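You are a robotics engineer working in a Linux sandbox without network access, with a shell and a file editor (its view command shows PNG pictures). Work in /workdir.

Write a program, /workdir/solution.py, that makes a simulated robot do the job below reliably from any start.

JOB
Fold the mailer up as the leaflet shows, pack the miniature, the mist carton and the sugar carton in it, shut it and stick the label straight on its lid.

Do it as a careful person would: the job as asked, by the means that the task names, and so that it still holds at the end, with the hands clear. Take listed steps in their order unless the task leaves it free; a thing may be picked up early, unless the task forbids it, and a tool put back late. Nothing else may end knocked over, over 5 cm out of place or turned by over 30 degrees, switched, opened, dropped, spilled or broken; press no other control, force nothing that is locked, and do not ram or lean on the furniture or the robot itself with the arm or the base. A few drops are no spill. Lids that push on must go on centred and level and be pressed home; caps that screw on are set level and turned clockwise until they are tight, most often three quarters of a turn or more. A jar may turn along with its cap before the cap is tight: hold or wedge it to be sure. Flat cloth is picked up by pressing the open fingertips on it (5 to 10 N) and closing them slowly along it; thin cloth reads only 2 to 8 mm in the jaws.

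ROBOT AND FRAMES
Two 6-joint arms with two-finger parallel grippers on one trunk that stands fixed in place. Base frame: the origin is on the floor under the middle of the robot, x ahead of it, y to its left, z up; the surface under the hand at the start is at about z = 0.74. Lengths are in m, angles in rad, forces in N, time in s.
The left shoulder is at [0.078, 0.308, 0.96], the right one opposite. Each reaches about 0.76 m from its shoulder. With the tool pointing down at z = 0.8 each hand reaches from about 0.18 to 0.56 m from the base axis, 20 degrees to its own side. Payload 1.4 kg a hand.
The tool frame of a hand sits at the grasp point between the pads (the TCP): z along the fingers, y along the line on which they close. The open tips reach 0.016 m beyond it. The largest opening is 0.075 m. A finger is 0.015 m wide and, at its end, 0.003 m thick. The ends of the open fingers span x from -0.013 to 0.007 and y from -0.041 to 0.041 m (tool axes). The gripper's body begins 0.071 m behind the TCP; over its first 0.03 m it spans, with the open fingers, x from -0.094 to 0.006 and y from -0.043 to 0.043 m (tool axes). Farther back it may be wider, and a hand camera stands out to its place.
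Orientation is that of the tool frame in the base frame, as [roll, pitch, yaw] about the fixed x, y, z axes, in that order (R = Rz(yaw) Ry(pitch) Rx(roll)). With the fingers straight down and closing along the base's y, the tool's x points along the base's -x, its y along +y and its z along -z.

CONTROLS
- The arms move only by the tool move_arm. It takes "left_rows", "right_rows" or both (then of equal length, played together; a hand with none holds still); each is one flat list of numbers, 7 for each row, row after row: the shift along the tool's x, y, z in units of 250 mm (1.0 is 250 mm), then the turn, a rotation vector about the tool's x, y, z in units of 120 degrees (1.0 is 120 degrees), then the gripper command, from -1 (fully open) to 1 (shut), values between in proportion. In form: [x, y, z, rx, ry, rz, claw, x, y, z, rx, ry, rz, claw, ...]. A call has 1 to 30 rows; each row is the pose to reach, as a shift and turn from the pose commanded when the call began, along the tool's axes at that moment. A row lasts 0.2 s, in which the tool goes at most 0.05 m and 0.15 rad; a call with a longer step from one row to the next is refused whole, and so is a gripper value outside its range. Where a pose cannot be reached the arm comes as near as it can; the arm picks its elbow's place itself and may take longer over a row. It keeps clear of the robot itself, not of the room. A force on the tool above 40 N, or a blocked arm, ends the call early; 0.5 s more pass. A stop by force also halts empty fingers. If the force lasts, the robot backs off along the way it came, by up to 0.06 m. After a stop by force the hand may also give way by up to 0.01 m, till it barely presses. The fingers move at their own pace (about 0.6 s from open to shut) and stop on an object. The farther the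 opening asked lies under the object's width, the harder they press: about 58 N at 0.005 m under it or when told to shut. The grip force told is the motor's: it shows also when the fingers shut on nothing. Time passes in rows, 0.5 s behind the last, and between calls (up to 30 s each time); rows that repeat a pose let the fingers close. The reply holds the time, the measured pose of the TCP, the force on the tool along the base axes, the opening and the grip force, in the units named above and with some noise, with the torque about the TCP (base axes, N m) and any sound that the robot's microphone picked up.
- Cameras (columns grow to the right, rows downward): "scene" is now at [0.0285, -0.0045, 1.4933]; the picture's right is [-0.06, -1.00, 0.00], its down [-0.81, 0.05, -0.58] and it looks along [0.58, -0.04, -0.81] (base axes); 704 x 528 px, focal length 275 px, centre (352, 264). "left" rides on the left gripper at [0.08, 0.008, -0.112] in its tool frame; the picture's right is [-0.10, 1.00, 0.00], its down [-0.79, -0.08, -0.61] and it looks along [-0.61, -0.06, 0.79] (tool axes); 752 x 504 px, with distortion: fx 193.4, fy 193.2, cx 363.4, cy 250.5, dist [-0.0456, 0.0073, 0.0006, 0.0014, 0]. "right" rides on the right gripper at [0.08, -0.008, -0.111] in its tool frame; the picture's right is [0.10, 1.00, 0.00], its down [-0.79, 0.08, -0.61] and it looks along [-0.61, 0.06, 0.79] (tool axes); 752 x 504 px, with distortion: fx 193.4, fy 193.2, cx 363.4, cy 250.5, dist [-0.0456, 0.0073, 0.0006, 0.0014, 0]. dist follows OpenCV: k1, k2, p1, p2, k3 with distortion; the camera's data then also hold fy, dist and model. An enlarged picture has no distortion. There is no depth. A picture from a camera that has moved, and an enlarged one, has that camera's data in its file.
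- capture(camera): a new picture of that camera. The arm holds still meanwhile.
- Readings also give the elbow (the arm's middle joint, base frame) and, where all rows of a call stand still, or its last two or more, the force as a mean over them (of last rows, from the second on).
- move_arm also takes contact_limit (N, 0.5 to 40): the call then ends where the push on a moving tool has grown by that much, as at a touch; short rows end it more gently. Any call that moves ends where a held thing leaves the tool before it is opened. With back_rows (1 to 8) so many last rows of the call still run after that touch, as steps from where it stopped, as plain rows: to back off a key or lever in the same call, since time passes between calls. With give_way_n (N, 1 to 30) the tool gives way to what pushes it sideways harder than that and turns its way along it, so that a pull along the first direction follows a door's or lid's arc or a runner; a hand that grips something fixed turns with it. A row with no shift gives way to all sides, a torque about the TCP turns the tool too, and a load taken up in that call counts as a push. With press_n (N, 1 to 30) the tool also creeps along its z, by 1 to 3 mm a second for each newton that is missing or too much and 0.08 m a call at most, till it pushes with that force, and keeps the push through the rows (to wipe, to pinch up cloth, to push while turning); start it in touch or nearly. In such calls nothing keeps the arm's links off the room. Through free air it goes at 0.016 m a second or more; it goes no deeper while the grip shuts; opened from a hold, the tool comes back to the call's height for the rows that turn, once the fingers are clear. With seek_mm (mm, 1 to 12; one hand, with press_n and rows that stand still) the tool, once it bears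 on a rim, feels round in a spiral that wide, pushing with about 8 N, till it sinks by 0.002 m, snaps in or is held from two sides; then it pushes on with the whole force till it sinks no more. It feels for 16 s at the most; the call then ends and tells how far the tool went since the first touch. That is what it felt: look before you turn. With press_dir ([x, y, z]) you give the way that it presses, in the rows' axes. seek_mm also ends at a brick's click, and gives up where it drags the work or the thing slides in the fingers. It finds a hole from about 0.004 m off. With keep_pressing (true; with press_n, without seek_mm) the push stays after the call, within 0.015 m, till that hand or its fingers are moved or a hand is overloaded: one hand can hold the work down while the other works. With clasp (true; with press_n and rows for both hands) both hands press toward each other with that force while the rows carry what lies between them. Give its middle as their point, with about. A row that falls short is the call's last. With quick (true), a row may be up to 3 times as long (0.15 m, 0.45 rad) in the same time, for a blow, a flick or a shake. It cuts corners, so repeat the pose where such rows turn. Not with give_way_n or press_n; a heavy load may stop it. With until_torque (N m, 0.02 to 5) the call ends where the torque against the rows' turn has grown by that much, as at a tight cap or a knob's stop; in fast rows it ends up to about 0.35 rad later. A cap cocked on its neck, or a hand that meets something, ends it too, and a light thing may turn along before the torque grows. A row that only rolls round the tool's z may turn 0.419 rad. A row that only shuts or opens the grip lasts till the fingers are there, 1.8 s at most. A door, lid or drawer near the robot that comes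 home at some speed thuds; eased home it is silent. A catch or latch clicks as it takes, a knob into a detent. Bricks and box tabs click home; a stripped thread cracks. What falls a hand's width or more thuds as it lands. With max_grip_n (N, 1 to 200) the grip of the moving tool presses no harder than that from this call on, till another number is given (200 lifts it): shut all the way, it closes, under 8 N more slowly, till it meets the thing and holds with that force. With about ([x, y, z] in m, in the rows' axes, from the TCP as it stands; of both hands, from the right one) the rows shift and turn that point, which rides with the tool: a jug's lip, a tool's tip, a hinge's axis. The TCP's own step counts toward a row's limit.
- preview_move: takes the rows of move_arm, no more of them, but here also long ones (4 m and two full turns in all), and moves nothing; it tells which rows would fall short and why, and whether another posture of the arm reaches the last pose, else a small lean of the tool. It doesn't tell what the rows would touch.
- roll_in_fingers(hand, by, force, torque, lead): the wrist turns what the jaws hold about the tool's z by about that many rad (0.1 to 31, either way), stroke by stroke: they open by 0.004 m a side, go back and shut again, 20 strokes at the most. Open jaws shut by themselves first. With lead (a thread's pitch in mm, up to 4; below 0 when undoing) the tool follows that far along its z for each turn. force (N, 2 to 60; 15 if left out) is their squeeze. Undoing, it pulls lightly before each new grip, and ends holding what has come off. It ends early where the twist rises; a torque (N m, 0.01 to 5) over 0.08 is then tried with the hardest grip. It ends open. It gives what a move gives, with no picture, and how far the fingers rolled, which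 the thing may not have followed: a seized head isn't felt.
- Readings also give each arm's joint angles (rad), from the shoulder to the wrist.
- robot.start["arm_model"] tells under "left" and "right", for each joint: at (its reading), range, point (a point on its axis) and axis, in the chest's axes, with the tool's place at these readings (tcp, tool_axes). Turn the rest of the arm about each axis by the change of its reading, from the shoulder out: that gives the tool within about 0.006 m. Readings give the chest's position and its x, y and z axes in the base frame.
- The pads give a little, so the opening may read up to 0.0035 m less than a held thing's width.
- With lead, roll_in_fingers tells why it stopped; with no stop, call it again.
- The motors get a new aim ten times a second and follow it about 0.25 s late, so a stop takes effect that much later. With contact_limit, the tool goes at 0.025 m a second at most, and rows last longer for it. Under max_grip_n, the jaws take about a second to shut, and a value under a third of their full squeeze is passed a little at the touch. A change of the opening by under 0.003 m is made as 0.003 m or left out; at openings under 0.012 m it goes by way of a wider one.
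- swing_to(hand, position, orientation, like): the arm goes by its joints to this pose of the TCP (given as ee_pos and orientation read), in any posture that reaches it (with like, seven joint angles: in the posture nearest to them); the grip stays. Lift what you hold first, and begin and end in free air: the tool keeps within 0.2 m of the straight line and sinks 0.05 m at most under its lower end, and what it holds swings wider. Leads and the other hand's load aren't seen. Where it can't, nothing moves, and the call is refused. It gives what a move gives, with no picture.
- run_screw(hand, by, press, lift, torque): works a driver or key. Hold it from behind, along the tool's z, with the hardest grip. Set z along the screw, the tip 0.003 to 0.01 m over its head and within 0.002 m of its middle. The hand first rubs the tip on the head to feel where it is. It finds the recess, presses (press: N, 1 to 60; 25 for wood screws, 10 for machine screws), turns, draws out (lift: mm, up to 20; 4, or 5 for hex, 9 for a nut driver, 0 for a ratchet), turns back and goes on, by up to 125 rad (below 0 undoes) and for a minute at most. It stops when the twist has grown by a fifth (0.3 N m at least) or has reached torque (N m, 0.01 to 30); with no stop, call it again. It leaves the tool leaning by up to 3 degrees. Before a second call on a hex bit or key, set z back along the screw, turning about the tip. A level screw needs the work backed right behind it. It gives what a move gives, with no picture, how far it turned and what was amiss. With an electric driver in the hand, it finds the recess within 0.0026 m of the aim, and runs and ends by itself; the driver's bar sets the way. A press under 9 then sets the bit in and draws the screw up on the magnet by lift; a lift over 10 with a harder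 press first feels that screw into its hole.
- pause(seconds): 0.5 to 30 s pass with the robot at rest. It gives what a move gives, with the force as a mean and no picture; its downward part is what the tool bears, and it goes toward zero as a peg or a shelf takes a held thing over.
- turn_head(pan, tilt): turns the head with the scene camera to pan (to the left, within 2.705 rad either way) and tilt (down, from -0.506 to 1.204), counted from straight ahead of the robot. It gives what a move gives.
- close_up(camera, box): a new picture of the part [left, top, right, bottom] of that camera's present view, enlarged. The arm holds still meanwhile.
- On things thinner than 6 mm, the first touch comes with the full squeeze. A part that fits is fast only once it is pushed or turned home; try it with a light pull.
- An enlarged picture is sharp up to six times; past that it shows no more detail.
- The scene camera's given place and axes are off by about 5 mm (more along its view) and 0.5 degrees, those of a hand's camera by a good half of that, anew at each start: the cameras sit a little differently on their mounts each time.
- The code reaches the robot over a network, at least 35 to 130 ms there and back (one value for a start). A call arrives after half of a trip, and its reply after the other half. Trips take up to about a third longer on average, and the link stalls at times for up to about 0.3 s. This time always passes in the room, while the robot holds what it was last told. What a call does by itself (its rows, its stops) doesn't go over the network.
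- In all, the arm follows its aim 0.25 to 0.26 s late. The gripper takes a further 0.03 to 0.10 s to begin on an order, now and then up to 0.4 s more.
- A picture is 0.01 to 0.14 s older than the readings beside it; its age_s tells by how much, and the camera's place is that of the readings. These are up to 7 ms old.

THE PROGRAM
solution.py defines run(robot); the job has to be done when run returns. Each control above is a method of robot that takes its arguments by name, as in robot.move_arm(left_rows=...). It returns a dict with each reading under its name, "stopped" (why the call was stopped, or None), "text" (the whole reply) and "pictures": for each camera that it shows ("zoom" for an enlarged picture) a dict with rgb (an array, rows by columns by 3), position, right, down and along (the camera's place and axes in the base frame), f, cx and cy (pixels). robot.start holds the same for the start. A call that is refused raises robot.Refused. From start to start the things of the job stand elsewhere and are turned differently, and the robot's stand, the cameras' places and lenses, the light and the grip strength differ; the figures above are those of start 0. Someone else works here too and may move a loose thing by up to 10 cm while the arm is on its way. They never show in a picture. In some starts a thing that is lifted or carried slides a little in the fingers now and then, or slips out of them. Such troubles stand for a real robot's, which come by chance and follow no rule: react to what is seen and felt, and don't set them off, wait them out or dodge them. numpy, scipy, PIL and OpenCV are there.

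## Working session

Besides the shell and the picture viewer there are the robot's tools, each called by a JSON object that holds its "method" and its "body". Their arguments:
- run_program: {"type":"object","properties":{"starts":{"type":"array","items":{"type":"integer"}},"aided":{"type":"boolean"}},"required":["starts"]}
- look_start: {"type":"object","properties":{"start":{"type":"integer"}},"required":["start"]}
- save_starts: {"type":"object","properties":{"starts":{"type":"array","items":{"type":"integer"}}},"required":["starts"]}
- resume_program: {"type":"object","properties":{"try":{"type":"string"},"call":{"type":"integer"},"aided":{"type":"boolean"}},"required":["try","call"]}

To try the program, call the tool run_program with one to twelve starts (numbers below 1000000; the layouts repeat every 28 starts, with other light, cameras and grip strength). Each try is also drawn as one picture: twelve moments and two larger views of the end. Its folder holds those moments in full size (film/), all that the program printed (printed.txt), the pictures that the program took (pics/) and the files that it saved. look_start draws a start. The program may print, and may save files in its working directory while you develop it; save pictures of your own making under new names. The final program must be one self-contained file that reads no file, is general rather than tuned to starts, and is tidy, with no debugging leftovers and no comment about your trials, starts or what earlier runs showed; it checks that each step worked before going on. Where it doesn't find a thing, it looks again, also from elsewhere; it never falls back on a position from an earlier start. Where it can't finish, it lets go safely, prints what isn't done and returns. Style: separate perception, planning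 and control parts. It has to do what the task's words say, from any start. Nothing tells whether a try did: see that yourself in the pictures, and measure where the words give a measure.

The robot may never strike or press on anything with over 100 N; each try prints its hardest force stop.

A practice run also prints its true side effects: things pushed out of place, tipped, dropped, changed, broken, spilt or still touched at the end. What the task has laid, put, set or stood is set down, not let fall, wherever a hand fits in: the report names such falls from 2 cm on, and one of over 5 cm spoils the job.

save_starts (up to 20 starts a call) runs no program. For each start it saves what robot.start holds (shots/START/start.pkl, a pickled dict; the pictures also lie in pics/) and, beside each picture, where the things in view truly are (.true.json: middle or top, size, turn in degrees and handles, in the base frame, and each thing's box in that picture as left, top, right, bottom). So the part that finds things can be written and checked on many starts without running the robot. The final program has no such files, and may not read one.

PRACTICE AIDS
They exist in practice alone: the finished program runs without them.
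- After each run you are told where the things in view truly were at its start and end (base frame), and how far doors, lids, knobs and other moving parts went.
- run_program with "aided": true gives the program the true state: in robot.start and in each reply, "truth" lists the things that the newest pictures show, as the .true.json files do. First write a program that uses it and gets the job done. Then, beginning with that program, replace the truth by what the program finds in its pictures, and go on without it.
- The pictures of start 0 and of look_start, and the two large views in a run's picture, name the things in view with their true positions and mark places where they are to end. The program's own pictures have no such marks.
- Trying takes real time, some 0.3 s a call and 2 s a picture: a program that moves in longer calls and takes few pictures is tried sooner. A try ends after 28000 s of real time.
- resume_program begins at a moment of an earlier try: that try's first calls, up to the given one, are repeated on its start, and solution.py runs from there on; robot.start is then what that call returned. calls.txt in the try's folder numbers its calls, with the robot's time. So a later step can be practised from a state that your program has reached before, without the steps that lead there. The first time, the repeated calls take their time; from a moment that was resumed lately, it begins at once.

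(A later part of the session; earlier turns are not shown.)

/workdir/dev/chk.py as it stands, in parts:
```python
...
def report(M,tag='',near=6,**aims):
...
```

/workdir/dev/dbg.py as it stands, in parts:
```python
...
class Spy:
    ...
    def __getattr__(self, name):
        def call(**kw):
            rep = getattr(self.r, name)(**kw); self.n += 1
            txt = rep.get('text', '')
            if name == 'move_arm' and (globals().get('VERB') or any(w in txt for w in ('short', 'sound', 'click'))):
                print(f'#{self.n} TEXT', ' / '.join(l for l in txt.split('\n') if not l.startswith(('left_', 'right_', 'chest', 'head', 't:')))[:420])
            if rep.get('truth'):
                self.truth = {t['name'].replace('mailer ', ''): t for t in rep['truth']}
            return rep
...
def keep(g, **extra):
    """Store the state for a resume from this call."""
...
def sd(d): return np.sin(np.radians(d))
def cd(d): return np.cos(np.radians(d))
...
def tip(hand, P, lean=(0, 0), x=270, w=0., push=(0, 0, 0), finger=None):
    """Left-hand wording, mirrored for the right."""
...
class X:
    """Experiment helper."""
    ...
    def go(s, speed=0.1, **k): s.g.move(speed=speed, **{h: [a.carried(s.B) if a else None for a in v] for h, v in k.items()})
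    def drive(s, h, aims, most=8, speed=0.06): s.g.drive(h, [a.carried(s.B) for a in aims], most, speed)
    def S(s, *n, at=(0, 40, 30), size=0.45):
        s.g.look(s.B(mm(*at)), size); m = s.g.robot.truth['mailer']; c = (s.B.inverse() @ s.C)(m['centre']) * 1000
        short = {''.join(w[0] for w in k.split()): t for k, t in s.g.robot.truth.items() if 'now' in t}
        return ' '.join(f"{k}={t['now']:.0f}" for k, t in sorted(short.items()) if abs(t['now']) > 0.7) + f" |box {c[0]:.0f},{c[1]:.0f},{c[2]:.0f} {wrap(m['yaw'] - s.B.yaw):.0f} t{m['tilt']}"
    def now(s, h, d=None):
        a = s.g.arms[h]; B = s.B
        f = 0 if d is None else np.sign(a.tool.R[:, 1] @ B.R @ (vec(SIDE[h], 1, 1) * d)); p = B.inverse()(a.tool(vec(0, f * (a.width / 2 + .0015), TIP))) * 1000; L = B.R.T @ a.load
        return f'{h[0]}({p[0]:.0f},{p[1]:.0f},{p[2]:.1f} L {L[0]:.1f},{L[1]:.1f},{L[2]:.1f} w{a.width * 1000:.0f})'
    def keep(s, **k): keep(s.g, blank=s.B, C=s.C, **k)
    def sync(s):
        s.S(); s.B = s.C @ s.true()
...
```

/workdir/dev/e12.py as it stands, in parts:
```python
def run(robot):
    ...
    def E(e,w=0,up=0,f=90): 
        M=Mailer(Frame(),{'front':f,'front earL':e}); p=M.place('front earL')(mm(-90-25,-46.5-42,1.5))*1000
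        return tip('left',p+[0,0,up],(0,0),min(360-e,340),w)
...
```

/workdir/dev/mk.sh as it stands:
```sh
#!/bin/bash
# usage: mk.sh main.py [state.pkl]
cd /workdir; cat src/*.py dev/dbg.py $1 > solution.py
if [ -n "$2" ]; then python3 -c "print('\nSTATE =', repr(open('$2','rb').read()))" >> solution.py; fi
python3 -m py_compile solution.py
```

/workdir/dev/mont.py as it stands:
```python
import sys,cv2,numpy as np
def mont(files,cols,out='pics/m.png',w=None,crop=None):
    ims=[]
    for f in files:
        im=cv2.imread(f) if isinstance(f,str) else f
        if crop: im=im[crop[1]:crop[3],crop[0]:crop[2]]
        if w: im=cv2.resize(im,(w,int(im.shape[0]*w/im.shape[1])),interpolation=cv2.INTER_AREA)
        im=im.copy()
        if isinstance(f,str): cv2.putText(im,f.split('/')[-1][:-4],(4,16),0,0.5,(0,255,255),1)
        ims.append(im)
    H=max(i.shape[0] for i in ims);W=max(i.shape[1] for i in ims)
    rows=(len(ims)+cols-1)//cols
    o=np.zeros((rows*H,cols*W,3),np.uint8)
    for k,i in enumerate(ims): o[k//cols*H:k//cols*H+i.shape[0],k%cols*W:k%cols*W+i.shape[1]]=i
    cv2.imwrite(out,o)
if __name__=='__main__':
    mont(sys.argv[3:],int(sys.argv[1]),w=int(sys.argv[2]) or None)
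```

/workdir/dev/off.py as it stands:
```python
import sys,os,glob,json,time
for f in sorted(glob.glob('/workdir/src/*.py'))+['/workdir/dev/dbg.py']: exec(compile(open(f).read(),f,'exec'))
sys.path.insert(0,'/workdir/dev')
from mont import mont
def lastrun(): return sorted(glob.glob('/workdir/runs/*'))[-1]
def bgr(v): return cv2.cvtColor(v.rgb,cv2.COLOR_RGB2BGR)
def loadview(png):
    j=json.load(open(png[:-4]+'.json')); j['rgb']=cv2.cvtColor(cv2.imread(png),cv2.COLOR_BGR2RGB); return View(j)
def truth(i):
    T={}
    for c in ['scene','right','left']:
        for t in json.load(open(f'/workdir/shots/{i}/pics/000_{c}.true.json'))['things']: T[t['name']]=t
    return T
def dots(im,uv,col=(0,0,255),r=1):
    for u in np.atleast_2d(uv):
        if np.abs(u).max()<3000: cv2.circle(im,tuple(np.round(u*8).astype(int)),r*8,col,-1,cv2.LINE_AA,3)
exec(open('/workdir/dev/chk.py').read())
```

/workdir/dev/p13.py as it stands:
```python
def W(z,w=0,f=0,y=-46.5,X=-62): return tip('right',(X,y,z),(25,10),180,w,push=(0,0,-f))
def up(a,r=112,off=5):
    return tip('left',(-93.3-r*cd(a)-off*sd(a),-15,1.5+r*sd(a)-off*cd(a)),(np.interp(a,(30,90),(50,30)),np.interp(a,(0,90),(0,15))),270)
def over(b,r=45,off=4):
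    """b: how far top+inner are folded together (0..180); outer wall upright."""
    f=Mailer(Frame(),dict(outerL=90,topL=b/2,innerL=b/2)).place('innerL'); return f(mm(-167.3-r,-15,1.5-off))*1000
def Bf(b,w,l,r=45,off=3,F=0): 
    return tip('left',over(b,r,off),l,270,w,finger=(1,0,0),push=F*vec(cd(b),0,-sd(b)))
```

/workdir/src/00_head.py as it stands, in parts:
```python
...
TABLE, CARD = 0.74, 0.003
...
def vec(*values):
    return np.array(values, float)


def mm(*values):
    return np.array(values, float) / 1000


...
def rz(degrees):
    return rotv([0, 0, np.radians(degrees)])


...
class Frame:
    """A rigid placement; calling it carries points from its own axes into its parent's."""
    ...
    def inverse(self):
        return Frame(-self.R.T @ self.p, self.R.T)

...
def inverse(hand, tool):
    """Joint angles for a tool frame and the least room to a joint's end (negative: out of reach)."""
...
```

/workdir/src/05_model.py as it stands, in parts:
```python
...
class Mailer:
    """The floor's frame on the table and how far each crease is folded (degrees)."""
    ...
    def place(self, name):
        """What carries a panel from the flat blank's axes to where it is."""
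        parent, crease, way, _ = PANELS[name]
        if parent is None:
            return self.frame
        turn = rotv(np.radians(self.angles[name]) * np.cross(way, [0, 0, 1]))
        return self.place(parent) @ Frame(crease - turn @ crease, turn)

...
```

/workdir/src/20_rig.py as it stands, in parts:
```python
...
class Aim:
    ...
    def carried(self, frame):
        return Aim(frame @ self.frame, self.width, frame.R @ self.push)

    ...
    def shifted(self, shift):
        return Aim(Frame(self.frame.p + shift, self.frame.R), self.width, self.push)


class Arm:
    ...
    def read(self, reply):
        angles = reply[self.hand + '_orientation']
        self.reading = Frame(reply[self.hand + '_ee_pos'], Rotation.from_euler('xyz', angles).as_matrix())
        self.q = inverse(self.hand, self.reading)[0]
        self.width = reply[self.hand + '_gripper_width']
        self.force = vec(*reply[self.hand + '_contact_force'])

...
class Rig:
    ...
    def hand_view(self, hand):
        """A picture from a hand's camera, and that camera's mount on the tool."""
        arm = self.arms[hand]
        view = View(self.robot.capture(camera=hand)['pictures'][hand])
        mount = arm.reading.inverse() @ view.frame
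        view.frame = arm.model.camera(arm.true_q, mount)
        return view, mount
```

```bash
cd /workdir && sed -i 's/(25,10),180/(25,0),180/' dev/p13.py && cat dev/p13.py > dev/e14.py && cat >> dev/e14.py <<'E'

def run(robot):
    x = X(robot); g = x.g; L=g.arms['left']; R=g.arms['right']
    x.sync()
    x.go(0.06,right=[W(40,0,12)]); print('held',x.now('right'),x.S())
    B=(1,0,0); l=(0,20)
    for b,w,dz in ((105,70,0),(120,62,-2),(135,52,-4),(150,40,-6),(165,26,-8),(172,20,-10),(180,14,-12),(180,9,-14)):
        A=Bf(b,w,l,F=1.2).shifted(mm(0,0,dz))
        x.go(0.05,left=[A]); print(b,x.now('left',B),x.S())
    x.keep()
    for f in (0,10,20):
        x.go(0.05,left=[tip('left',(-89.9,-15,11),l,270,0,push=(0,0,-f))]); print(f,x.now('left',B),x.S())
    x.go(0.08,left=[tip('left',(-89.9,-15,14),l,270,0),tip('left',(-89.9,-15,14),l,270,24)]); print('open',x.S(at=(-40,0,30),size=0.25))
    x.keep()
E
dev/mk.sh dev/e14.py runs/034_start5/state251.pkl
```

```text
(no output)
```

{"method": "resume_program", "body": {"try": "034_start5", "call": 251, "aided": true}}

```text
start 5: the program crashed; ended at 250 s after 22 calls; force stops 0; side effects: gs box front is still touched; gs box left inner is still touched; picture: runs/035_start5/film.png
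truly, at the start (base frame, m): mailer middle [0.425, -0.045, 0.741], turned -96.0 degrees; miniature middle [0.374, 0.265, 0.75], turned -5.0 degrees; mailer inside top [0.429, -0.046, 0.743], turned -96.0 degrees; mist carton middle [0.59, 0.196, 0.748], turned -11.0 degrees; sugar carton middle [0.428, 0.373, 0.748], turned 153.0 degrees; label middle [0.407, -0.37, 0.815], turned -101.0 degrees; label feeder middle [0.456, -0.38, 0.777], turned -101.0 degrees; mailer right inner wall middle [0.405, -0.244, 0.741], turned to -0.0 degrees (shut 90.0, open 0.0); mailer right wall top middle [0.409, -0.208, 0.741], turned to -0.0 degrees (shut 90.0, open 0.0); mailer right front ear middle [0.336, -0.147, 0.741], turned to -0.0 degrees (shut 90.0, open 0.0); mailer right outer wall middle [0.412, -0.172, 0.741], turned to -0.0 degrees (shut 90.0, open 0.0); mailer right back ear middle [0.492, -0.163, 0.741], turned to 0.0 degrees (shut 90.0, open 0.0)
truly, at the end (base frame, m): mailer middle [0.444, -0.049, 0.742], turned -95.0 degrees; miniature middle [0.374, 0.265, 0.75], turned -5.0 degrees; mailer inside top [0.448, -0.05, 0.743], turned -95.0 degrees; mist carton middle [0.59, 0.196, 0.748], turned -11.0 degrees; sugar carton middle [0.428, 0.373, 0.748], turned 153.0 degrees; label middle [0.407, -0.37, 0.815], turned -101.0 degrees; mailer left front ear middle [0.425, 0.043, 0.773], turned to 89.4 degrees (shut 90.0, open 0.0); mailer left outer wall middle [0.452, 0.044, 0.775], turned to 89.8 degrees (shut 90.0, open 0.0); mailer left inner wall middle [0.451, 0.036, 0.778], turned to 108.0 degrees (shut 90.0, open 0.0); mailer right front ear middle [0.383, -0.154, 0.773], turned to -13.8 degrees (shut 90.0, open 0.0); mailer left wall top middle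 [0.451, 0.041, 0.81], turned to 69.7 degrees (shut 90.0, open 0.0); mailer front wall middle [0.397, -0.045, 0.775], turned to 90.1 degrees (shut 90.0, open 0.0); mailer right outer wall middle [0.433, -0.176, 0.742], turned to 0.2 degrees (shut 90.0, open 0.0); mailer left back ear middle [0.531, 0.054, 0.742], turned to 0.1 degrees (shut 90.0, open 0.0); mailer right wall top middle [0.43, -0.213, 0.742], turned to -0.0 degrees (shut 90.0, open 0.0); mailer right back ear middle [0.512, -0.166, 0.742], turned to 1.3 degrees (shut 90.0, open 0.0)
truly, parts that move: mailer right inner wall turns from 90 (shut) to 0 (open) degrees: -0 at the start, -0 to -0 on the way, -0 at the end; mailer right wall top turns from 90 (shut) to 0 (open) degrees: -0 at the start, -0 to -0 on the way, -0 at the end; mailer right front ear turns from 90 (shut) to 0 (open) degrees: -0 at the start, -13.8 to -0 on the way, -13.8 at the end; mailer right outer wall turns from 90 (shut) to 0 (open) degrees: -0 at the start, -0 to 0.4 on the way, 0.2 at the end; mailer right back ear turns from 90 (shut) to 0 (open) degrees: 0 at the start, 0 to 1.3 on the way, 1.3 at the end; mailer front wall turns from 90 (shut) to 0 (open) degrees: 89.7 at the start, 73.4 to 90.1 on the way, 90.1 at the end; mailer left inner wall turns from 90 (shut) to 0 (open) degrees: 0.2 at the start, 0.2 to 108 on the way, 108 at the end; mailer left front ear turns from 90 (shut) to 0 (open) degrees: 90.6 at the start, 89.1 to 107.2 on the way, 89.4 at the end
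held r(65,-48,37.4 L -0.1,-0.3,-11.1 w3) fw=90 lfe=93 liw=10 low=80 lwt=87 rbe=1 rfe=-14 |box 0,0,2 -0 t0
105 l(-44,-22,67.2 L -0.0,1.8,-4.0 w70) fw=90 lfe=94 liw=18 low=78 lwt=88 rbe=1 rfe=-14 |box 0,0,1 -0 t0
120 l(-47,-20,56.4 L 0.1,2.4,-7.4 w62) fw=90 lfe=94 liw=57 low=80 lwt=62 rbe=1 rfe=-14 |box 0,0,1 -0 t0
135 l(-52,-20,35.0 L -1.1,1.0,-3.5 w52) fw=90 lfe=89 liw=66 low=87 lwt=74 rfe=-14 |box 0,0,2 -0 t0
150 l(-64,-20,25.2 L -0.9,1.3,-3.9 w40) fw=90 lfe=89 liw=66 low=89 lwt=89 rfe=-14 |box 0,0,1 -0 t0
165 l(-70,-19,19.2 L -1.3,1.3,-4.3 w26) fw=90 lfe=89 liw=71 low=89 lwt=92 rfe=-14 |box 0,0,2 -0 t0
Traceback (most recent call last):
  File "solution.py", line 789, in run
    x.go(0.05,left=[A]); print(b,x.now('left',B),x.S())
    ~~~~^^^^^^^^^^^^^^^
  File "solution.py", line 748, in go
    def go(s, speed=0.1, **k): s.g.move(speed=speed, **{h: [a.carried(s.B) if a else None for a in v] for h, v in k.items()})
                               ~~~~~~~~^^^^^^^^^^^^^^^^^^^^^^^^^^^^^^^^^^^^^^^^^^^^^^^^^^^^^^^^^^^^^^^^^^^^^^^^^^^^^^^^^^^^^^
  File "solution.py", line 538, in move
    self.play(paths, options or {})
    ~~~~~~~~~^^^^^^^^^^^^^^^^^^^^^^
  File "solution.py", line 555, in play
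    raise Trouble(f"a move was stopped ({self.reply['stopped']})")
<run_path>.Trouble: a move was stopped (stopped in row 1 (left hand): the held thing left the tool; the commanded pose is now the measured one)
```

```bash
cd /workdir && cat dev/p13.py > dev/e14.py && cat >> dev/e14.py <<'E'

def run(robot):
    x = X(robot); g = x.g; L=g.arms['left']; R=g.arms['right']
    x.sync()
    x.go(0.06,right=[W(40,0,12)])
    B=(1,0,0); l=(0,20)
    for b,w,dz in ((105,70,0),(120,62,-2),(135,52,-4),(150,40,-6),(160,30,-8),(165,26,-8),(168,23,-8),(172,20,-10)):
        A=Bf(b,w,l,F=1.2).shifted(mm(0,0,dz))
        try: x.go(0.05,left=[A])
        except Trouble as e: print(g.reply['text'][:900])
        if b>150: print(b,x.now('left',B),x.S(at=(-80,0,30),size=0.2))
    x.keep()
    g.robot.pause(seconds=2)
    x.go(0.08,left=[tip('left',(-89.9,-15,18),l,270,36)]); print('open',x.now('left',B),x.S(at=(-80,0,30),size=0.2))
    g.hand_view('right')
    x.keep()
E
dev/mk.sh dev/e14.py runs/034_start5/state251.pkl
```

```text
(no output)
```

{"method": "resume_program", "body": {"try": "034_start5", "call": 251, "aided": true}}

```text
start 5: the program ran to its end; ended at 256 s after 29 calls; force stops 0; side effects: gs box front is still touched; gs box left inner is still touched; picture: runs/036_start5/film.png
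truly, at the start (base frame, m): mailer middle [0.425, -0.045, 0.741], turned -96.0 degrees; miniature middle [0.374, 0.265, 0.75], turned -5.0 degrees; mailer inside top [0.429, -0.046, 0.743], turned -96.0 degrees; mist carton middle [0.59, 0.196, 0.748], turned -11.0 degrees; sugar carton middle [0.428, 0.373, 0.748], turned 153.0 degrees; label middle [0.407, -0.37, 0.815], turned -101.0 degrees; label feeder middle [0.456, -0.38, 0.777], turned -101.0 degrees; mailer right inner wall middle [0.405, -0.244, 0.741], turned to -0.0 degrees (shut 90.0, open 0.0); mailer right wall top middle [0.409, -0.208, 0.741], turned to -0.0 degrees (shut 90.0, open 0.0); mailer right front ear middle [0.336, -0.147, 0.741], turned to -0.0 degrees (shut 90.0, open 0.0); mailer right outer wall middle [0.412, -0.172, 0.741], turned to -0.0 degrees (shut 90.0, open 0.0); mailer right back ear middle [0.492, -0.163, 0.741], turned to 0.0 degrees (shut 90.0, open 0.0)
truly, at the end (base frame, m): mailer middle [0.444, -0.049, 0.742], turned -95.0 degrees; miniature middle [0.374, 0.265, 0.75], turned -5.0 degrees; mailer inside top [0.448, -0.049, 0.743], turned -95.0 degrees; mist carton middle [0.59, 0.196, 0.748], turned -11.0 degrees; sugar carton middle [0.428, 0.373, 0.748], turned 153.0 degrees; label middle [0.407, -0.37, 0.815], turned -101.0 degrees; mailer left front ear middle [0.425, 0.043, 0.773], turned to 89.3 degrees (shut 90.0, open 0.0); mailer left outer wall middle [0.452, 0.045, 0.775], turned to 88.8 degrees (shut 90.0, open 0.0); mailer left inner wall middle [0.45, 0.029, 0.779], turned to 86.5 degrees (shut 90.0, open 0.0); mailer right front ear middle [0.383, -0.154, 0.773], turned to -13.8 degrees (shut 90.0, open 0.0); mailer left wall top middle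 [0.451, 0.042, 0.809], turned to 76.8 degrees (shut 90.0, open 0.0); mailer front wall middle [0.397, -0.045, 0.775], turned to 90.1 degrees (shut 90.0, open 0.0); mailer right outer wall middle [0.433, -0.176, 0.742], turned to 0.2 degrees (shut 90.0, open 0.0); mailer left back ear middle [0.531, 0.054, 0.742], turned to 0.1 degrees (shut 90.0, open 0.0); mailer right wall top middle [0.43, -0.212, 0.742], turned to -0.0 degrees (shut 90.0, open 0.0); mailer back wall middle [0.524, -0.056, 0.741], turned to -0.0 degrees (shut 90.0, open 0.0)
truly, parts that move: mailer right inner wall turns from 90 (shut) to 0 (open) degrees: -0 at the start, -0 to -0 on the way, -0 at the end; mailer right wall top turns from 90 (shut) to 0 (open) degrees: -0 at the start, -0 to -0 on the way, -0 at the end; mailer right front ear turns from 90 (shut) to 0 (open) degrees: -0 at the start, -13.8 to -0 on the way, -13.8 at the end; mailer right outer wall turns from 90 (shut) to 0 (open) degrees: -0 at the start, -0 to 0.2 on the way, 0.2 at the end; mailer right back ear turns from 90 (shut) to 0 (open) degrees: 0 at the start, 0 to 1.3 on the way, 1.3 at the end; mailer left inner wall turns from 90 (shut) to 0 (open) degrees: 9.6 at the start, 9.6 to 99.2 on the way, 86.5 at the end; mailer left wall top turns from 90 (shut) to 0 (open) degrees: 86.6 at the start, 63.6 to 96.1 on the way, 76.8 at the end; mailer left front ear turns from 90 (shut) to 0 (open) degrees: 93.4 at the start, 89.2 to 93.8 on the way, 89.3 at the end
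160 l(-69,-19,20.2 L -0.9,1.6,-4.7 w30) fw=90 lfe=89 liw=66 low=89 lwt=96 rfe=-14 |box 0,0,2 -0 t0
165 l(-69,-19,19.4 L -1.3,1.6,-4.5 w26) fw=90 lfe=89 liw=66 low=89 lwt=96 rfe=-14 |box 0,0,2 -0 t0
168 l(-72,-18,19.2 L -1.3,1.7,-4.6 w22) fw=90 lfe=90 liw=98 low=90 lwt=73 rfe=-14 |box 0,0,1 -0 t0
172 l(-76,-17,16.3 L -1.2,1.6,-4.5 w20) fw=90 lfe=89 liw=93 low=89 lwt=77 rfe=-14 |box 0,0,1 -0 t0
kept 275
open l(-68,-17,17.1 L -0.9,-0.2,1.0 w36) fw=90 lfe=89 liw=86 low=89 lwt=77 rfe=-14 |box 0,0,2 -0 t0
kept 280
```

```bash
cd /workdir && python3 - <<'E'
s=open('dev/dbg.py').read()
s=s.replace("    def drive(s, h,","""    def tgo(s, speed=0.1, **k):
        try: s.go(speed, **k)
        except Trouble as e: print('   !!', str(e)[:110])
    def drive(s, h,""")
s=s.replace("any(w in txt for w in ('short', 'sound', 'click'))","any(w in txt.lower() for w in ('short', 'sound', 'click', 'microphone', 'heard'))")
open('dev/dbg.py','w').write(s)
E
cat dev/p13.py > dev/e14.py && cat >> dev/e14.py <<'E'

def run(robot):
    x = X(robot); g = x.g; L=g.arms['left']; R=g.arms['right']
    B=(1,0,0); l=(0,20)
    def C(w,z=16,X=-89.9,push=(0,0,0),l=l): return tip('left',(X,-15,z),l,270,w,push=push)
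    def T(tag,*a): x.tgo(0.04,left=list(a)); print(tag,x.now('left',B),x.S(at=(-80,0,30),size=0.2))
    T('w14',C(14,16,push=(-1,0,0)))
    T('w11',C(11,14,push=(-1,0,0)))
    T('push',C(13,14,push=(-4,0,0)))
    T('push down',C(13,8,push=(-4,0,-3)))
    T('shut',C(0,10))
    T('press',C(0,10,push=(0,0,-20)))
    T('tilt in',C(0,12,l=(-8,20),X=-88.5))
    T('tilt out',C(0,12,l=(8,20),X=-91.5))
    T('back',C(0,12))
    T('open',C(24,12))
    x.keep()
E
dev/mk.sh dev/e14.py runs/036_start5/state275.pkl
```

```text
(no output)
```

{"method": "resume_program", "body": {"try": "036_start5", "call": 275, "aided": true}}

```text
start 5: the program ran to its end; ended at 268 s after 31 calls; force stops 0; side effects: gs box front is still touched; picture: runs/037_start5/film.png
truly, at the start (base frame, m): mailer middle [0.425, -0.045, 0.741], turned -96.0 degrees; miniature middle [0.374, 0.265, 0.75], turned -5.0 degrees; mailer inside top [0.429, -0.046, 0.743], turned -96.0 degrees; mist carton middle [0.59, 0.196, 0.748], turned -11.0 degrees; sugar carton middle [0.428, 0.373, 0.748], turned 153.0 degrees; label middle [0.407, -0.37, 0.815], turned -101.0 degrees; label feeder middle [0.456, -0.38, 0.777], turned -101.0 degrees; mailer right inner wall middle [0.405, -0.244, 0.741], turned to -0.0 degrees (shut 90.0, open 0.0); mailer right wall top middle [0.409, -0.208, 0.741], turned to -0.0 degrees (shut 90.0, open 0.0); mailer right front ear middle [0.336, -0.147, 0.741], turned to -0.0 degrees (shut 90.0, open 0.0); mailer right outer wall middle [0.412, -0.172, 0.741], turned to -0.0 degrees (shut 90.0, open 0.0); mailer right back ear middle [0.492, -0.163, 0.741], turned to 0.0 degrees (shut 90.0, open 0.0)
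truly, at the end (base frame, m): mailer middle [0.446, -0.045, 0.744], turned -94.0 degrees; miniature middle [0.374, 0.265, 0.75], turned -5.0 degrees; mailer inside top [0.45, -0.046, 0.745], turned -94.0 degrees; mist carton middle [0.59, 0.196, 0.748], turned -11.0 degrees; sugar carton middle [0.428, 0.373, 0.748], turned 153.0 degrees; label middle [0.407, -0.37, 0.815], turned -101.0 degrees; mailer left front ear middle [0.426, 0.047, 0.773], turned to 89.4 degrees (shut 90.0, open 0.0); mailer left outer wall middle [0.452, 0.049, 0.775], turned to 89.6 degrees (shut 90.0, open 0.0); mailer left inner wall middle [0.452, 0.042, 0.777], turned to 98.6 degrees (shut 90.0, open 0.0); mailer right front ear middle [0.386, -0.15, 0.778], turned to -13.8 degrees (shut 90.0, open 0.0); mailer left wall top middle [0.452, 0.046, 0.809], turned to 80.7 degrees (shut 90.0, open 0.0); mailer front wall middle [0.399, -0.041, 0.777], turned to 90.0 degrees (shut 90.0, open 0.0); mailer right outer wall middle [0.436, -0.172, 0.747], turned to 0.7 degrees (shut 90.0, open 0.0); mailer left back ear middle [0.532, 0.059, 0.742], turned to 0.9 degrees (shut 90.0, open 0.0); mailer right wall top middle [0.434, -0.209, 0.748], turned to 0.0 degrees (shut 90.0, open 0.0); mailer back wall middle [0.525, -0.051, 0.744], turned to 0.1 degrees (shut 90.0, open 0.0)
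truly, parts that move: mailer right inner wall turns from 90 (shut) to 0 (open) degrees: -0 at the start, -0 to -0 on the way, -0 at the end; mailer right wall top turns from 90 (shut) to 0 (open) degrees: -0 at the start, -0 to -0 on the way, 0 at the end; mailer right front ear turns from 90 (shut) to 0 (open) degrees: -0 at the start, -13.8 to -0 on the way, -13.8 at the end; mailer right outer wall turns from 90 (shut) to 0 (open) degrees: -0 at the start, -0 to 2.4 on the way, 0.7 at the end; mailer right back ear turns from 90 (shut) to 0 (open) degrees: 0 at the start, 0 to 1.3 on the way, 1.3 at the end; mailer left inner wall turns from 90 (shut) to 0 (open) degrees: 9.6 at the start, 9.6 to 102.9 on the way, 98.6 at the end; mailer left wall top turns from 90 (shut) to 0 (open) degrees: 86.6 at the start, 63.6 to 96.1 on the way, 80.7 at the end; mailer left front ear turns from 90 (shut) to 0 (open) degrees: 93.4 at the start, 89.2 to 93.8 on the way, 89.4 at the end
w14 l(-79,-17,15.9 L -1.3,0.9,-1.7 w15) fw=90 lfe=89 liw=101 low=90 lwt=72 rfe=-14 |box 0,0,1 -0 t0
   !! a move was stopped (stopped in row 1 (left hand): the held thing left the tool; the commanded pose is now the 
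w11 l(-84,-17,13.0 L 0.0,0.0,0.0 w11) fw=90 lfe=89 liw=100 low=90 lwt=79 rfe=-14 |box 0,0,2 -0 t0
#284 TEXT left joints allow a turn about the tool's z of: [1.396, -1.396] / heard: click
push l(-90,-15,12.7 L -2.9,-0.0,1.8 w12) fw=90 lfe=89 liw=100 low=90 lwt=80 rfe=-14 |box -3,1,3 -0 t0
push down l(-90,-17,9.1 L -2.8,1.1,-6.5 w12) fw=90 lfe=89 liw=100 low=90 lwt=80 rfe=-14 |box -4,-0,2 1 t0
shut l(-88,-18,10.0 L 0.1,-0.3,-0.1 w8) fw=90 lfe=90 liw=100 low=90 lwt=80 rfe=-14 |box -4,-0,2 1 t0
press l(-88,-22,5.1 L -0.5,-0.5,-18.6 w8) fw=90 lfe=90 liw=100 low=90 lwt=80 rfe=-14 |box -4,-0,2 1 t0
tilt in l(-84,-14,16.9 L -0.8,0.1,2.7 w9) fw=90 lfe=90 liw=98 low=90 lwt=82 rfe=-14 row=2 |box -0,3,5 -0 t2
tilt out l(-91,-17,12.1 L 2.3,-0.3,0.1 w9) fw=90 lfe=89 liw=103 low=90 lwt=78 rfe=-14 |box -7,-1,4 2 t2
back l(-89,-15,10.6 L -0.2,-0.5,1.0 w8) fw=90 lfe=90 liw=100 low=90 lwt=81 rfe=-14 |box -4,2,4 1 t1
open l(-79,-16,11.4 L -0.1,-0.3,0.2 w24) fw=90 lbe=1 lfe=89 liw=99 low=90 lwt=81 rfe=-14 |box -4,2,4 1 t1
kept 306
```

```bash
cd /workdir; cat dev/p13.py > dev/e14.py && cat >> dev/e14.py <<'E'

def run(robot):
    x = X(robot); g = x.g; L=g.arms['left']; R=g.arms['right']
    x.go(left=[tip('left',(-92,-45,110),(0,20),270,24)],right=[W(40)]); x.sync()
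    def H(z,f=0): return tip('left',(-40,10,z),(25,0),270,push=(0,0,-f))
    x.go(left=[H(110),H(15)]); x.go(0.04,left=[H(3),H(3,15)])
    def WA(a,w=0): return W(40,w).carried(Mailer(Frame(),dict(front=a)).place('front')@Mailer(Frame(),dict(front=90)).place('front').inverse())
    for a in (90,83,76,69,62,55):
        x.tgo(0.05,right=[WA(a)]); print(a,x.now('right'),g.reply['right_moment'],x.S())
    x.tgo(0.05,right=[WA(62,40)]); print('free',x.S())
    for a in (70,80,90):
        x.tgo(0.05,right=[WA(a)]); print(a,x.now('right'),g.reply['right_moment'],x.S())
    x.tgo(0.05,right=[WA(85,40)]); print('free',x.S(at=(-40,0,30),size=0.25))
E
dev/mk.sh dev/e14.py runs/037_start5/state306.pkl
```

```text
(no output)
```

{"method": "resume_program", "body": {"try": "037_start5", "call": 306, "aided": true}}

```text
start 5: the program ran to its end; ended at 289 s after 41 calls; force stops 0; side effects: gs box is still touched; gs box front is still touched; gs box left roll is still touched; gs box left inner is still touched; picture: runs/038_start5/film.png
truly, at the start (base frame, m): mailer middle [0.425, -0.045, 0.741], turned -96.0 degrees; miniature middle [0.374, 0.265, 0.75], turned -5.0 degrees; mailer inside top [0.429, -0.046, 0.743], turned -96.0 degrees; mist carton middle [0.59, 0.196, 0.748], turned -11.0 degrees; sugar carton middle [0.428, 0.373, 0.748], turned 153.0 degrees; label middle [0.407, -0.37, 0.815], turned -101.0 degrees; label feeder middle [0.456, -0.38, 0.777], turned -101.0 degrees; mailer right inner wall middle [0.405, -0.244, 0.741], turned to -0.0 degrees (shut 90.0, open 0.0); mailer right wall top middle [0.409, -0.208, 0.741], turned to -0.0 degrees (shut 90.0, open 0.0); mailer right front ear middle [0.336, -0.147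, 0.741], turned to -0.0 degrees (shut 90.0, open 0.0); mailer right outer wall middle [0.412, -0.172, 0.741], turned to -0.0 degrees (shut 90.0, open 0.0); mailer right back ear middle [0.492, -0.163, 0.741], turned to 0.0 degrees (shut 90.0, open 0.0)
truly, at the end (base frame, m): mailer middle [0.456, -0.034, 0.742], turned -93.0 degrees; miniature middle [0.374, 0.265, 0.75], turned -5.0 degrees; mailer inside top [0.46, -0.035, 0.744], turned -93.0 degrees; mist carton middle [0.59, 0.196, 0.748], turned -11.0 degrees; sugar carton middle [0.428, 0.373, 0.748], turned 153.0 degrees; label middle [0.407, -0.37, 0.815], turned -101.0 degrees; mailer left inner wall middle [0.46, 0.052, 0.776], turned to 90.7 degrees (shut 90.0, open 0.0); mailer left outer wall middle [0.46, 0.059, 0.775], turned to 89.6 degrees (shut 90.0, open 0.0); mailer left front ear middle [0.433, 0.057, 0.774], turned to 89.4 degrees (shut 90.0, open 0.0); mailer front wall middle [0.409, -0.032, 0.775], turned to 89.1 degrees (shut 90.0, open 0.0); mailer left wall top middle [0.46, 0.056, 0.809], turned to 88.7 degrees (shut 90.0, open 0.0); mailer right front ear middle [0.398, -0.141, 0.775], turned to -13.8 degrees (shut 90.0, open 0.0); mailer back wall middle [0.536, -0.038, 0.742], turned to 0.7 degrees (shut 90.0, open 0.0); mailer left back ear middle [0.539, 0.072, 0.742], turned to 1.3 degrees (shut 90.0, open 0.0); mailer right outer wall middle [0.449, -0.161, 0.743], turned to -0.0 degrees (shut 90.0, open 0.0); mailer right wall top middle [0.447, -0.198, 0.743], turned to -0.0 degrees (shut 90.0, open 0.0)
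truly, parts that move: mailer right inner wall turns from 90 (shut) to 0 (open) degrees: -0 at the start, -0 to -0 on the way, -0 at the end; mailer right wall top turns from 90 (shut) to 0 (open) degrees: -0 at the start, -0 to -0 on the way, -0 at the end; mailer right front ear turns from 90 (shut) to 0 (open) degrees: -0 at the start, -13.8 to -0 on the way, -13.8 at the end; mailer right outer wall turns from 90 (shut) to 0 (open) degrees: -0 at the start, -0 to 2.4 on the way, -0 at the end; mailer right back ear turns from 90 (shut) to 0 (open) degrees: 0 at the start, 0 to 1.4 on the way, 1.4 at the end; mailer left front ear turns from 90 (shut) to 0 (open) degrees: 89.3 at the start, 89.2 to 89.8 on the way, 89.4 at the end; mailer left inner wall turns from 90 (shut) to 0 (open) degrees: 93.4 at the start, 84.5 to 102.9 on the way, 90.7 at the end; mailer left outer wall turns from 90 (shut) to 0 (open) degrees: 89.2 at the start, 89.2 to 90.4 on the way, 89.6 at the end
90 r(63,-49,60.9 L -3.7,2.1,-12.3 w3) [0.53, 0.0, 0.11] bw=2 fw=90 lbe=7 lfe=89 liw=85 low=90 lwt=95 rfe=-14 |box 8,-4,14 1 t8
83 r(62,-53,60.0 L -4.1,4.9,-14.2 w3) [0.38, 0.49, 0.46] bw=2 fw=85 lbe=7 lfe=89 liw=85 low=90 lwt=95 rfe=-14 |box 7,-5,14 1 t8
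76 r(63,-58,58.0 L -5.8,8.7,-19.0 w4) [0.29, 1.16, 0.34] bw=2 fw=83 lbe=4 lfe=89 liw=85 low=90 lwt=94 rfe=-14 |box 9,-7,13 -1 t7
69 r(63,-64,54.8 L -6.5,12.1,-19.9 w5) [0.85, 1.47, 0.46] bw=2 fw=82 lbe=1 lfe=89 liw=87 low=90 lwt=93 rfe=-14 |box 10,-10,13 -3 t6
62 r(64,-66,50.0 L -2.4,7.5,-6.6 w7) [0.94, 1.58, 0.74] bw=2 fw=81 lbe=1 lfe=89 liw=88 low=89 lwt=91 rfe=-14 |box 9,-11,12 -3 t6
55 r(63,-65,43.8 L 3.3,-4.3,9.8 w10) [0.83, 1.7, 0.69] bw=2 fw=81 lbe=1 lfe=89 liw=90 low=89 lwt=89 rfe=-14 |box 7,-10,9 -2 t7
free fw=81 lbe=1 lfe=89 liw=91 low=89 lwt=89 rfe=-14 |box -0,-8,2 -0 t0
70 r(45,-59,56.3 L -3.0,7.7,-14.6 w4) [-0.03, 0.54, 0.22] fw=81 lbe=1 lfe=89 liw=91 low=89 lwt=89 rfe=-14 |box 0,-7,2 -0 t0
80 r(46,-58,57.3 L -0.0,3.4,-8.8 w2) [-0.06, 0.21, 0.0] fw=81 lbe=1 lfe=89 liw=91 low=90 lwt=89 rfe=-14 |box 0,-6,2 1 t0
90 r(46,-49,60.0 L 0.9,1.5,-5.5 w2) [0.09, -0.02, 0.04] fw=89 lbe=1 lfe=89 liw=91 low=90 lwt=89 rfe=-14 |box 1,-5,3 2 t1
free fw=89 lbe=1 lfe=89 liw=91 low=90 lwt=89 rfe=-14 |box -1,-5,2 1 t0
```

```bash
cd /workdir
cat > /tmp/t.py <<'E'
exec(open('/workdir/dev/off.py').read())
def Bx(x,y=0): return Frame([x,y,TABLE],rz(-90))
O=Frame()
def on(panel,P,**a): return Mailer(O,a).place(panel)(mm(*P))*1000
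def rep(B,ang_,tag,near=5,**k): report(Mailer(B,ang_),tag,near=near,**{h:a.carried(B) for h,a in k.items()})
B=Bx(0.42)
print('S3')
H=tip('right',(-55,28,3),(25,0),270,push=(0,0,-20))
for l,d in (((25,32),175),((35,30),165)):
  for a in (15,60,110,145):
    rep(B,{'front':a,'front earL':10},f'{l} {a}',left=tip('left',on('front',(-45,-100,-3),front=a),l,d,push=(3 if a<140 else 8)*vec(0,sd(a),cd(a))),right=H)
print('S5')
B=Bx(0.37)
H=tip('right',(-55,-5,3),(25,15),270,push=(0,0,-16))
def G(a,e=35): return tip('left',(-82.4-38*cd(e),162,1.5+38*sd(e)),(90-e,0),270).carried(Mailer(O,dict(back=a)).place('back'))
for a in (0,20,45,70,90): rep(B,{'front':86,'back':a,'wingL':35},f'wing {a}',left=G(a),right=H)
for a in (20,45,70,100): rep(B,{'front':86,'back':a,'wingL':15},f'flap {a}',left=tip('left',on('flap',(-62,218,-8),back=a),(50,15),285,push=vec(0,-sd(a),cd(a))),right=H)
H=tip('right',(-190,0,3),(0,0),270,70,push=(0,0,-20))
for a in (55,100,120,143): rep(B,{'front':86,'back':a,'wingL':15},f'flap {a}',left=tip('left',on('flap',(-55,212,-6),back=a),(45,10),280,push=2*vec(0,-sd(a),cd(a))),right=H)
E
python3 /tmp/t.py
```

```text
S3
(25, 32) 15 | l room 0.53 tbl 20 front:-0 | r room 0.92 tbl 16 | gap 87 cmd 91
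(25, 32) 60 | l room 0.60 tbl 54 front:-1 | r room 0.92 tbl 16 | gap 76 cmd 98
(25, 32) 110 | l room 0.73 tbl 62 | r room 0.92 tbl 16 | gap 65 cmd 95
(25, 32) 145 | l room 0.81 tbl 44 | r room 0.92 tbl 16 | gap 60 cmd 98
(35, 30) 15 | l room 0.41 tbl 18 front:-1 | r room 0.92 tbl 16 | gap 110 cmd 113
(35, 30) 60 | l room 0.48 tbl 53 front:-0 | r room 0.92 tbl 16 | gap 99 cmd 118
(35, 30) 110 | l room 0.62 tbl 61 | r room 0.92 tbl 16 | gap 83 cmd 117
(35, 30) 145 | l room 0.70 tbl 43 | r room 0.92 tbl 16 | gap 77 cmd 118
S5
wing 0 | l room 0.58 tbl 29 wingL:-1 | r room 0.90 tbl 14 PLAT 47 | gap 215 cmd 237
wing 20 | l room 0.61 tbl 65 wingL:-1 | r room 0.90 tbl 14 PLAT 47 | gap 198 cmd 226
wing 45 | l room 0.65 tbl 57 wingL:-1 | r room 0.90 tbl 14 PLAT 47 | gap 180 cmd 205
wing 70 | l room 0.36 tbl 35 wingL:-1 | r room 0.90 tbl 14 PLAT 47 lid:5 wingR:-1 | gap 172 cmd 192
wing 90 | l room -0.46(J4) tbl 13 PLAT 43 wingL:-1 | r room 0.90 tbl 14 PLAT 47 back:0 lid:-1 back earR:0 wingR:-1 | gap 168 cmd 193
flap 20 | l room 0.61 tbl 57 flap:-1 | r room 0.90 tbl 14 PLAT 47 | gap 175 cmd 191
flap 45 | l room 0.74 tbl 122 flap:-1 | r room 0.90 tbl 14 PLAT 47 | gap 160 cmd 177
flap 70 | l room 0.75 tbl 166 flap:0 | r room 0.90 tbl 14 PLAT 47 lid:5 wingR:-1 | gap 136 cmd 145
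flap 100 | l room 0.78 tbl 178 flap:-0 | r room 0.90 tbl 14 PLAT 47 back:-1 lid:-1 back earR:-1 wingR:-1 | gap 133 cmd 139
flap 55 | l room 0.82 tbl 141 flap:-1 | r room 0.94 tbl 19 wingR:3 | gap 194 cmd 186
flap 100 | l room 0.85 tbl 174 flap:-1 | r room 0.94 tbl 19 | gap 202 cmd 211
flap 120 | l room 0.87 tbl 157 flap:3 | r room 0.94 tbl 19 wingR:0 | gap 197 cmd 215
flap 143 | l room 0.60 tbl 115 PLAT 46 | r room 0.94 tbl 19 | gap 201 cmd 214
```

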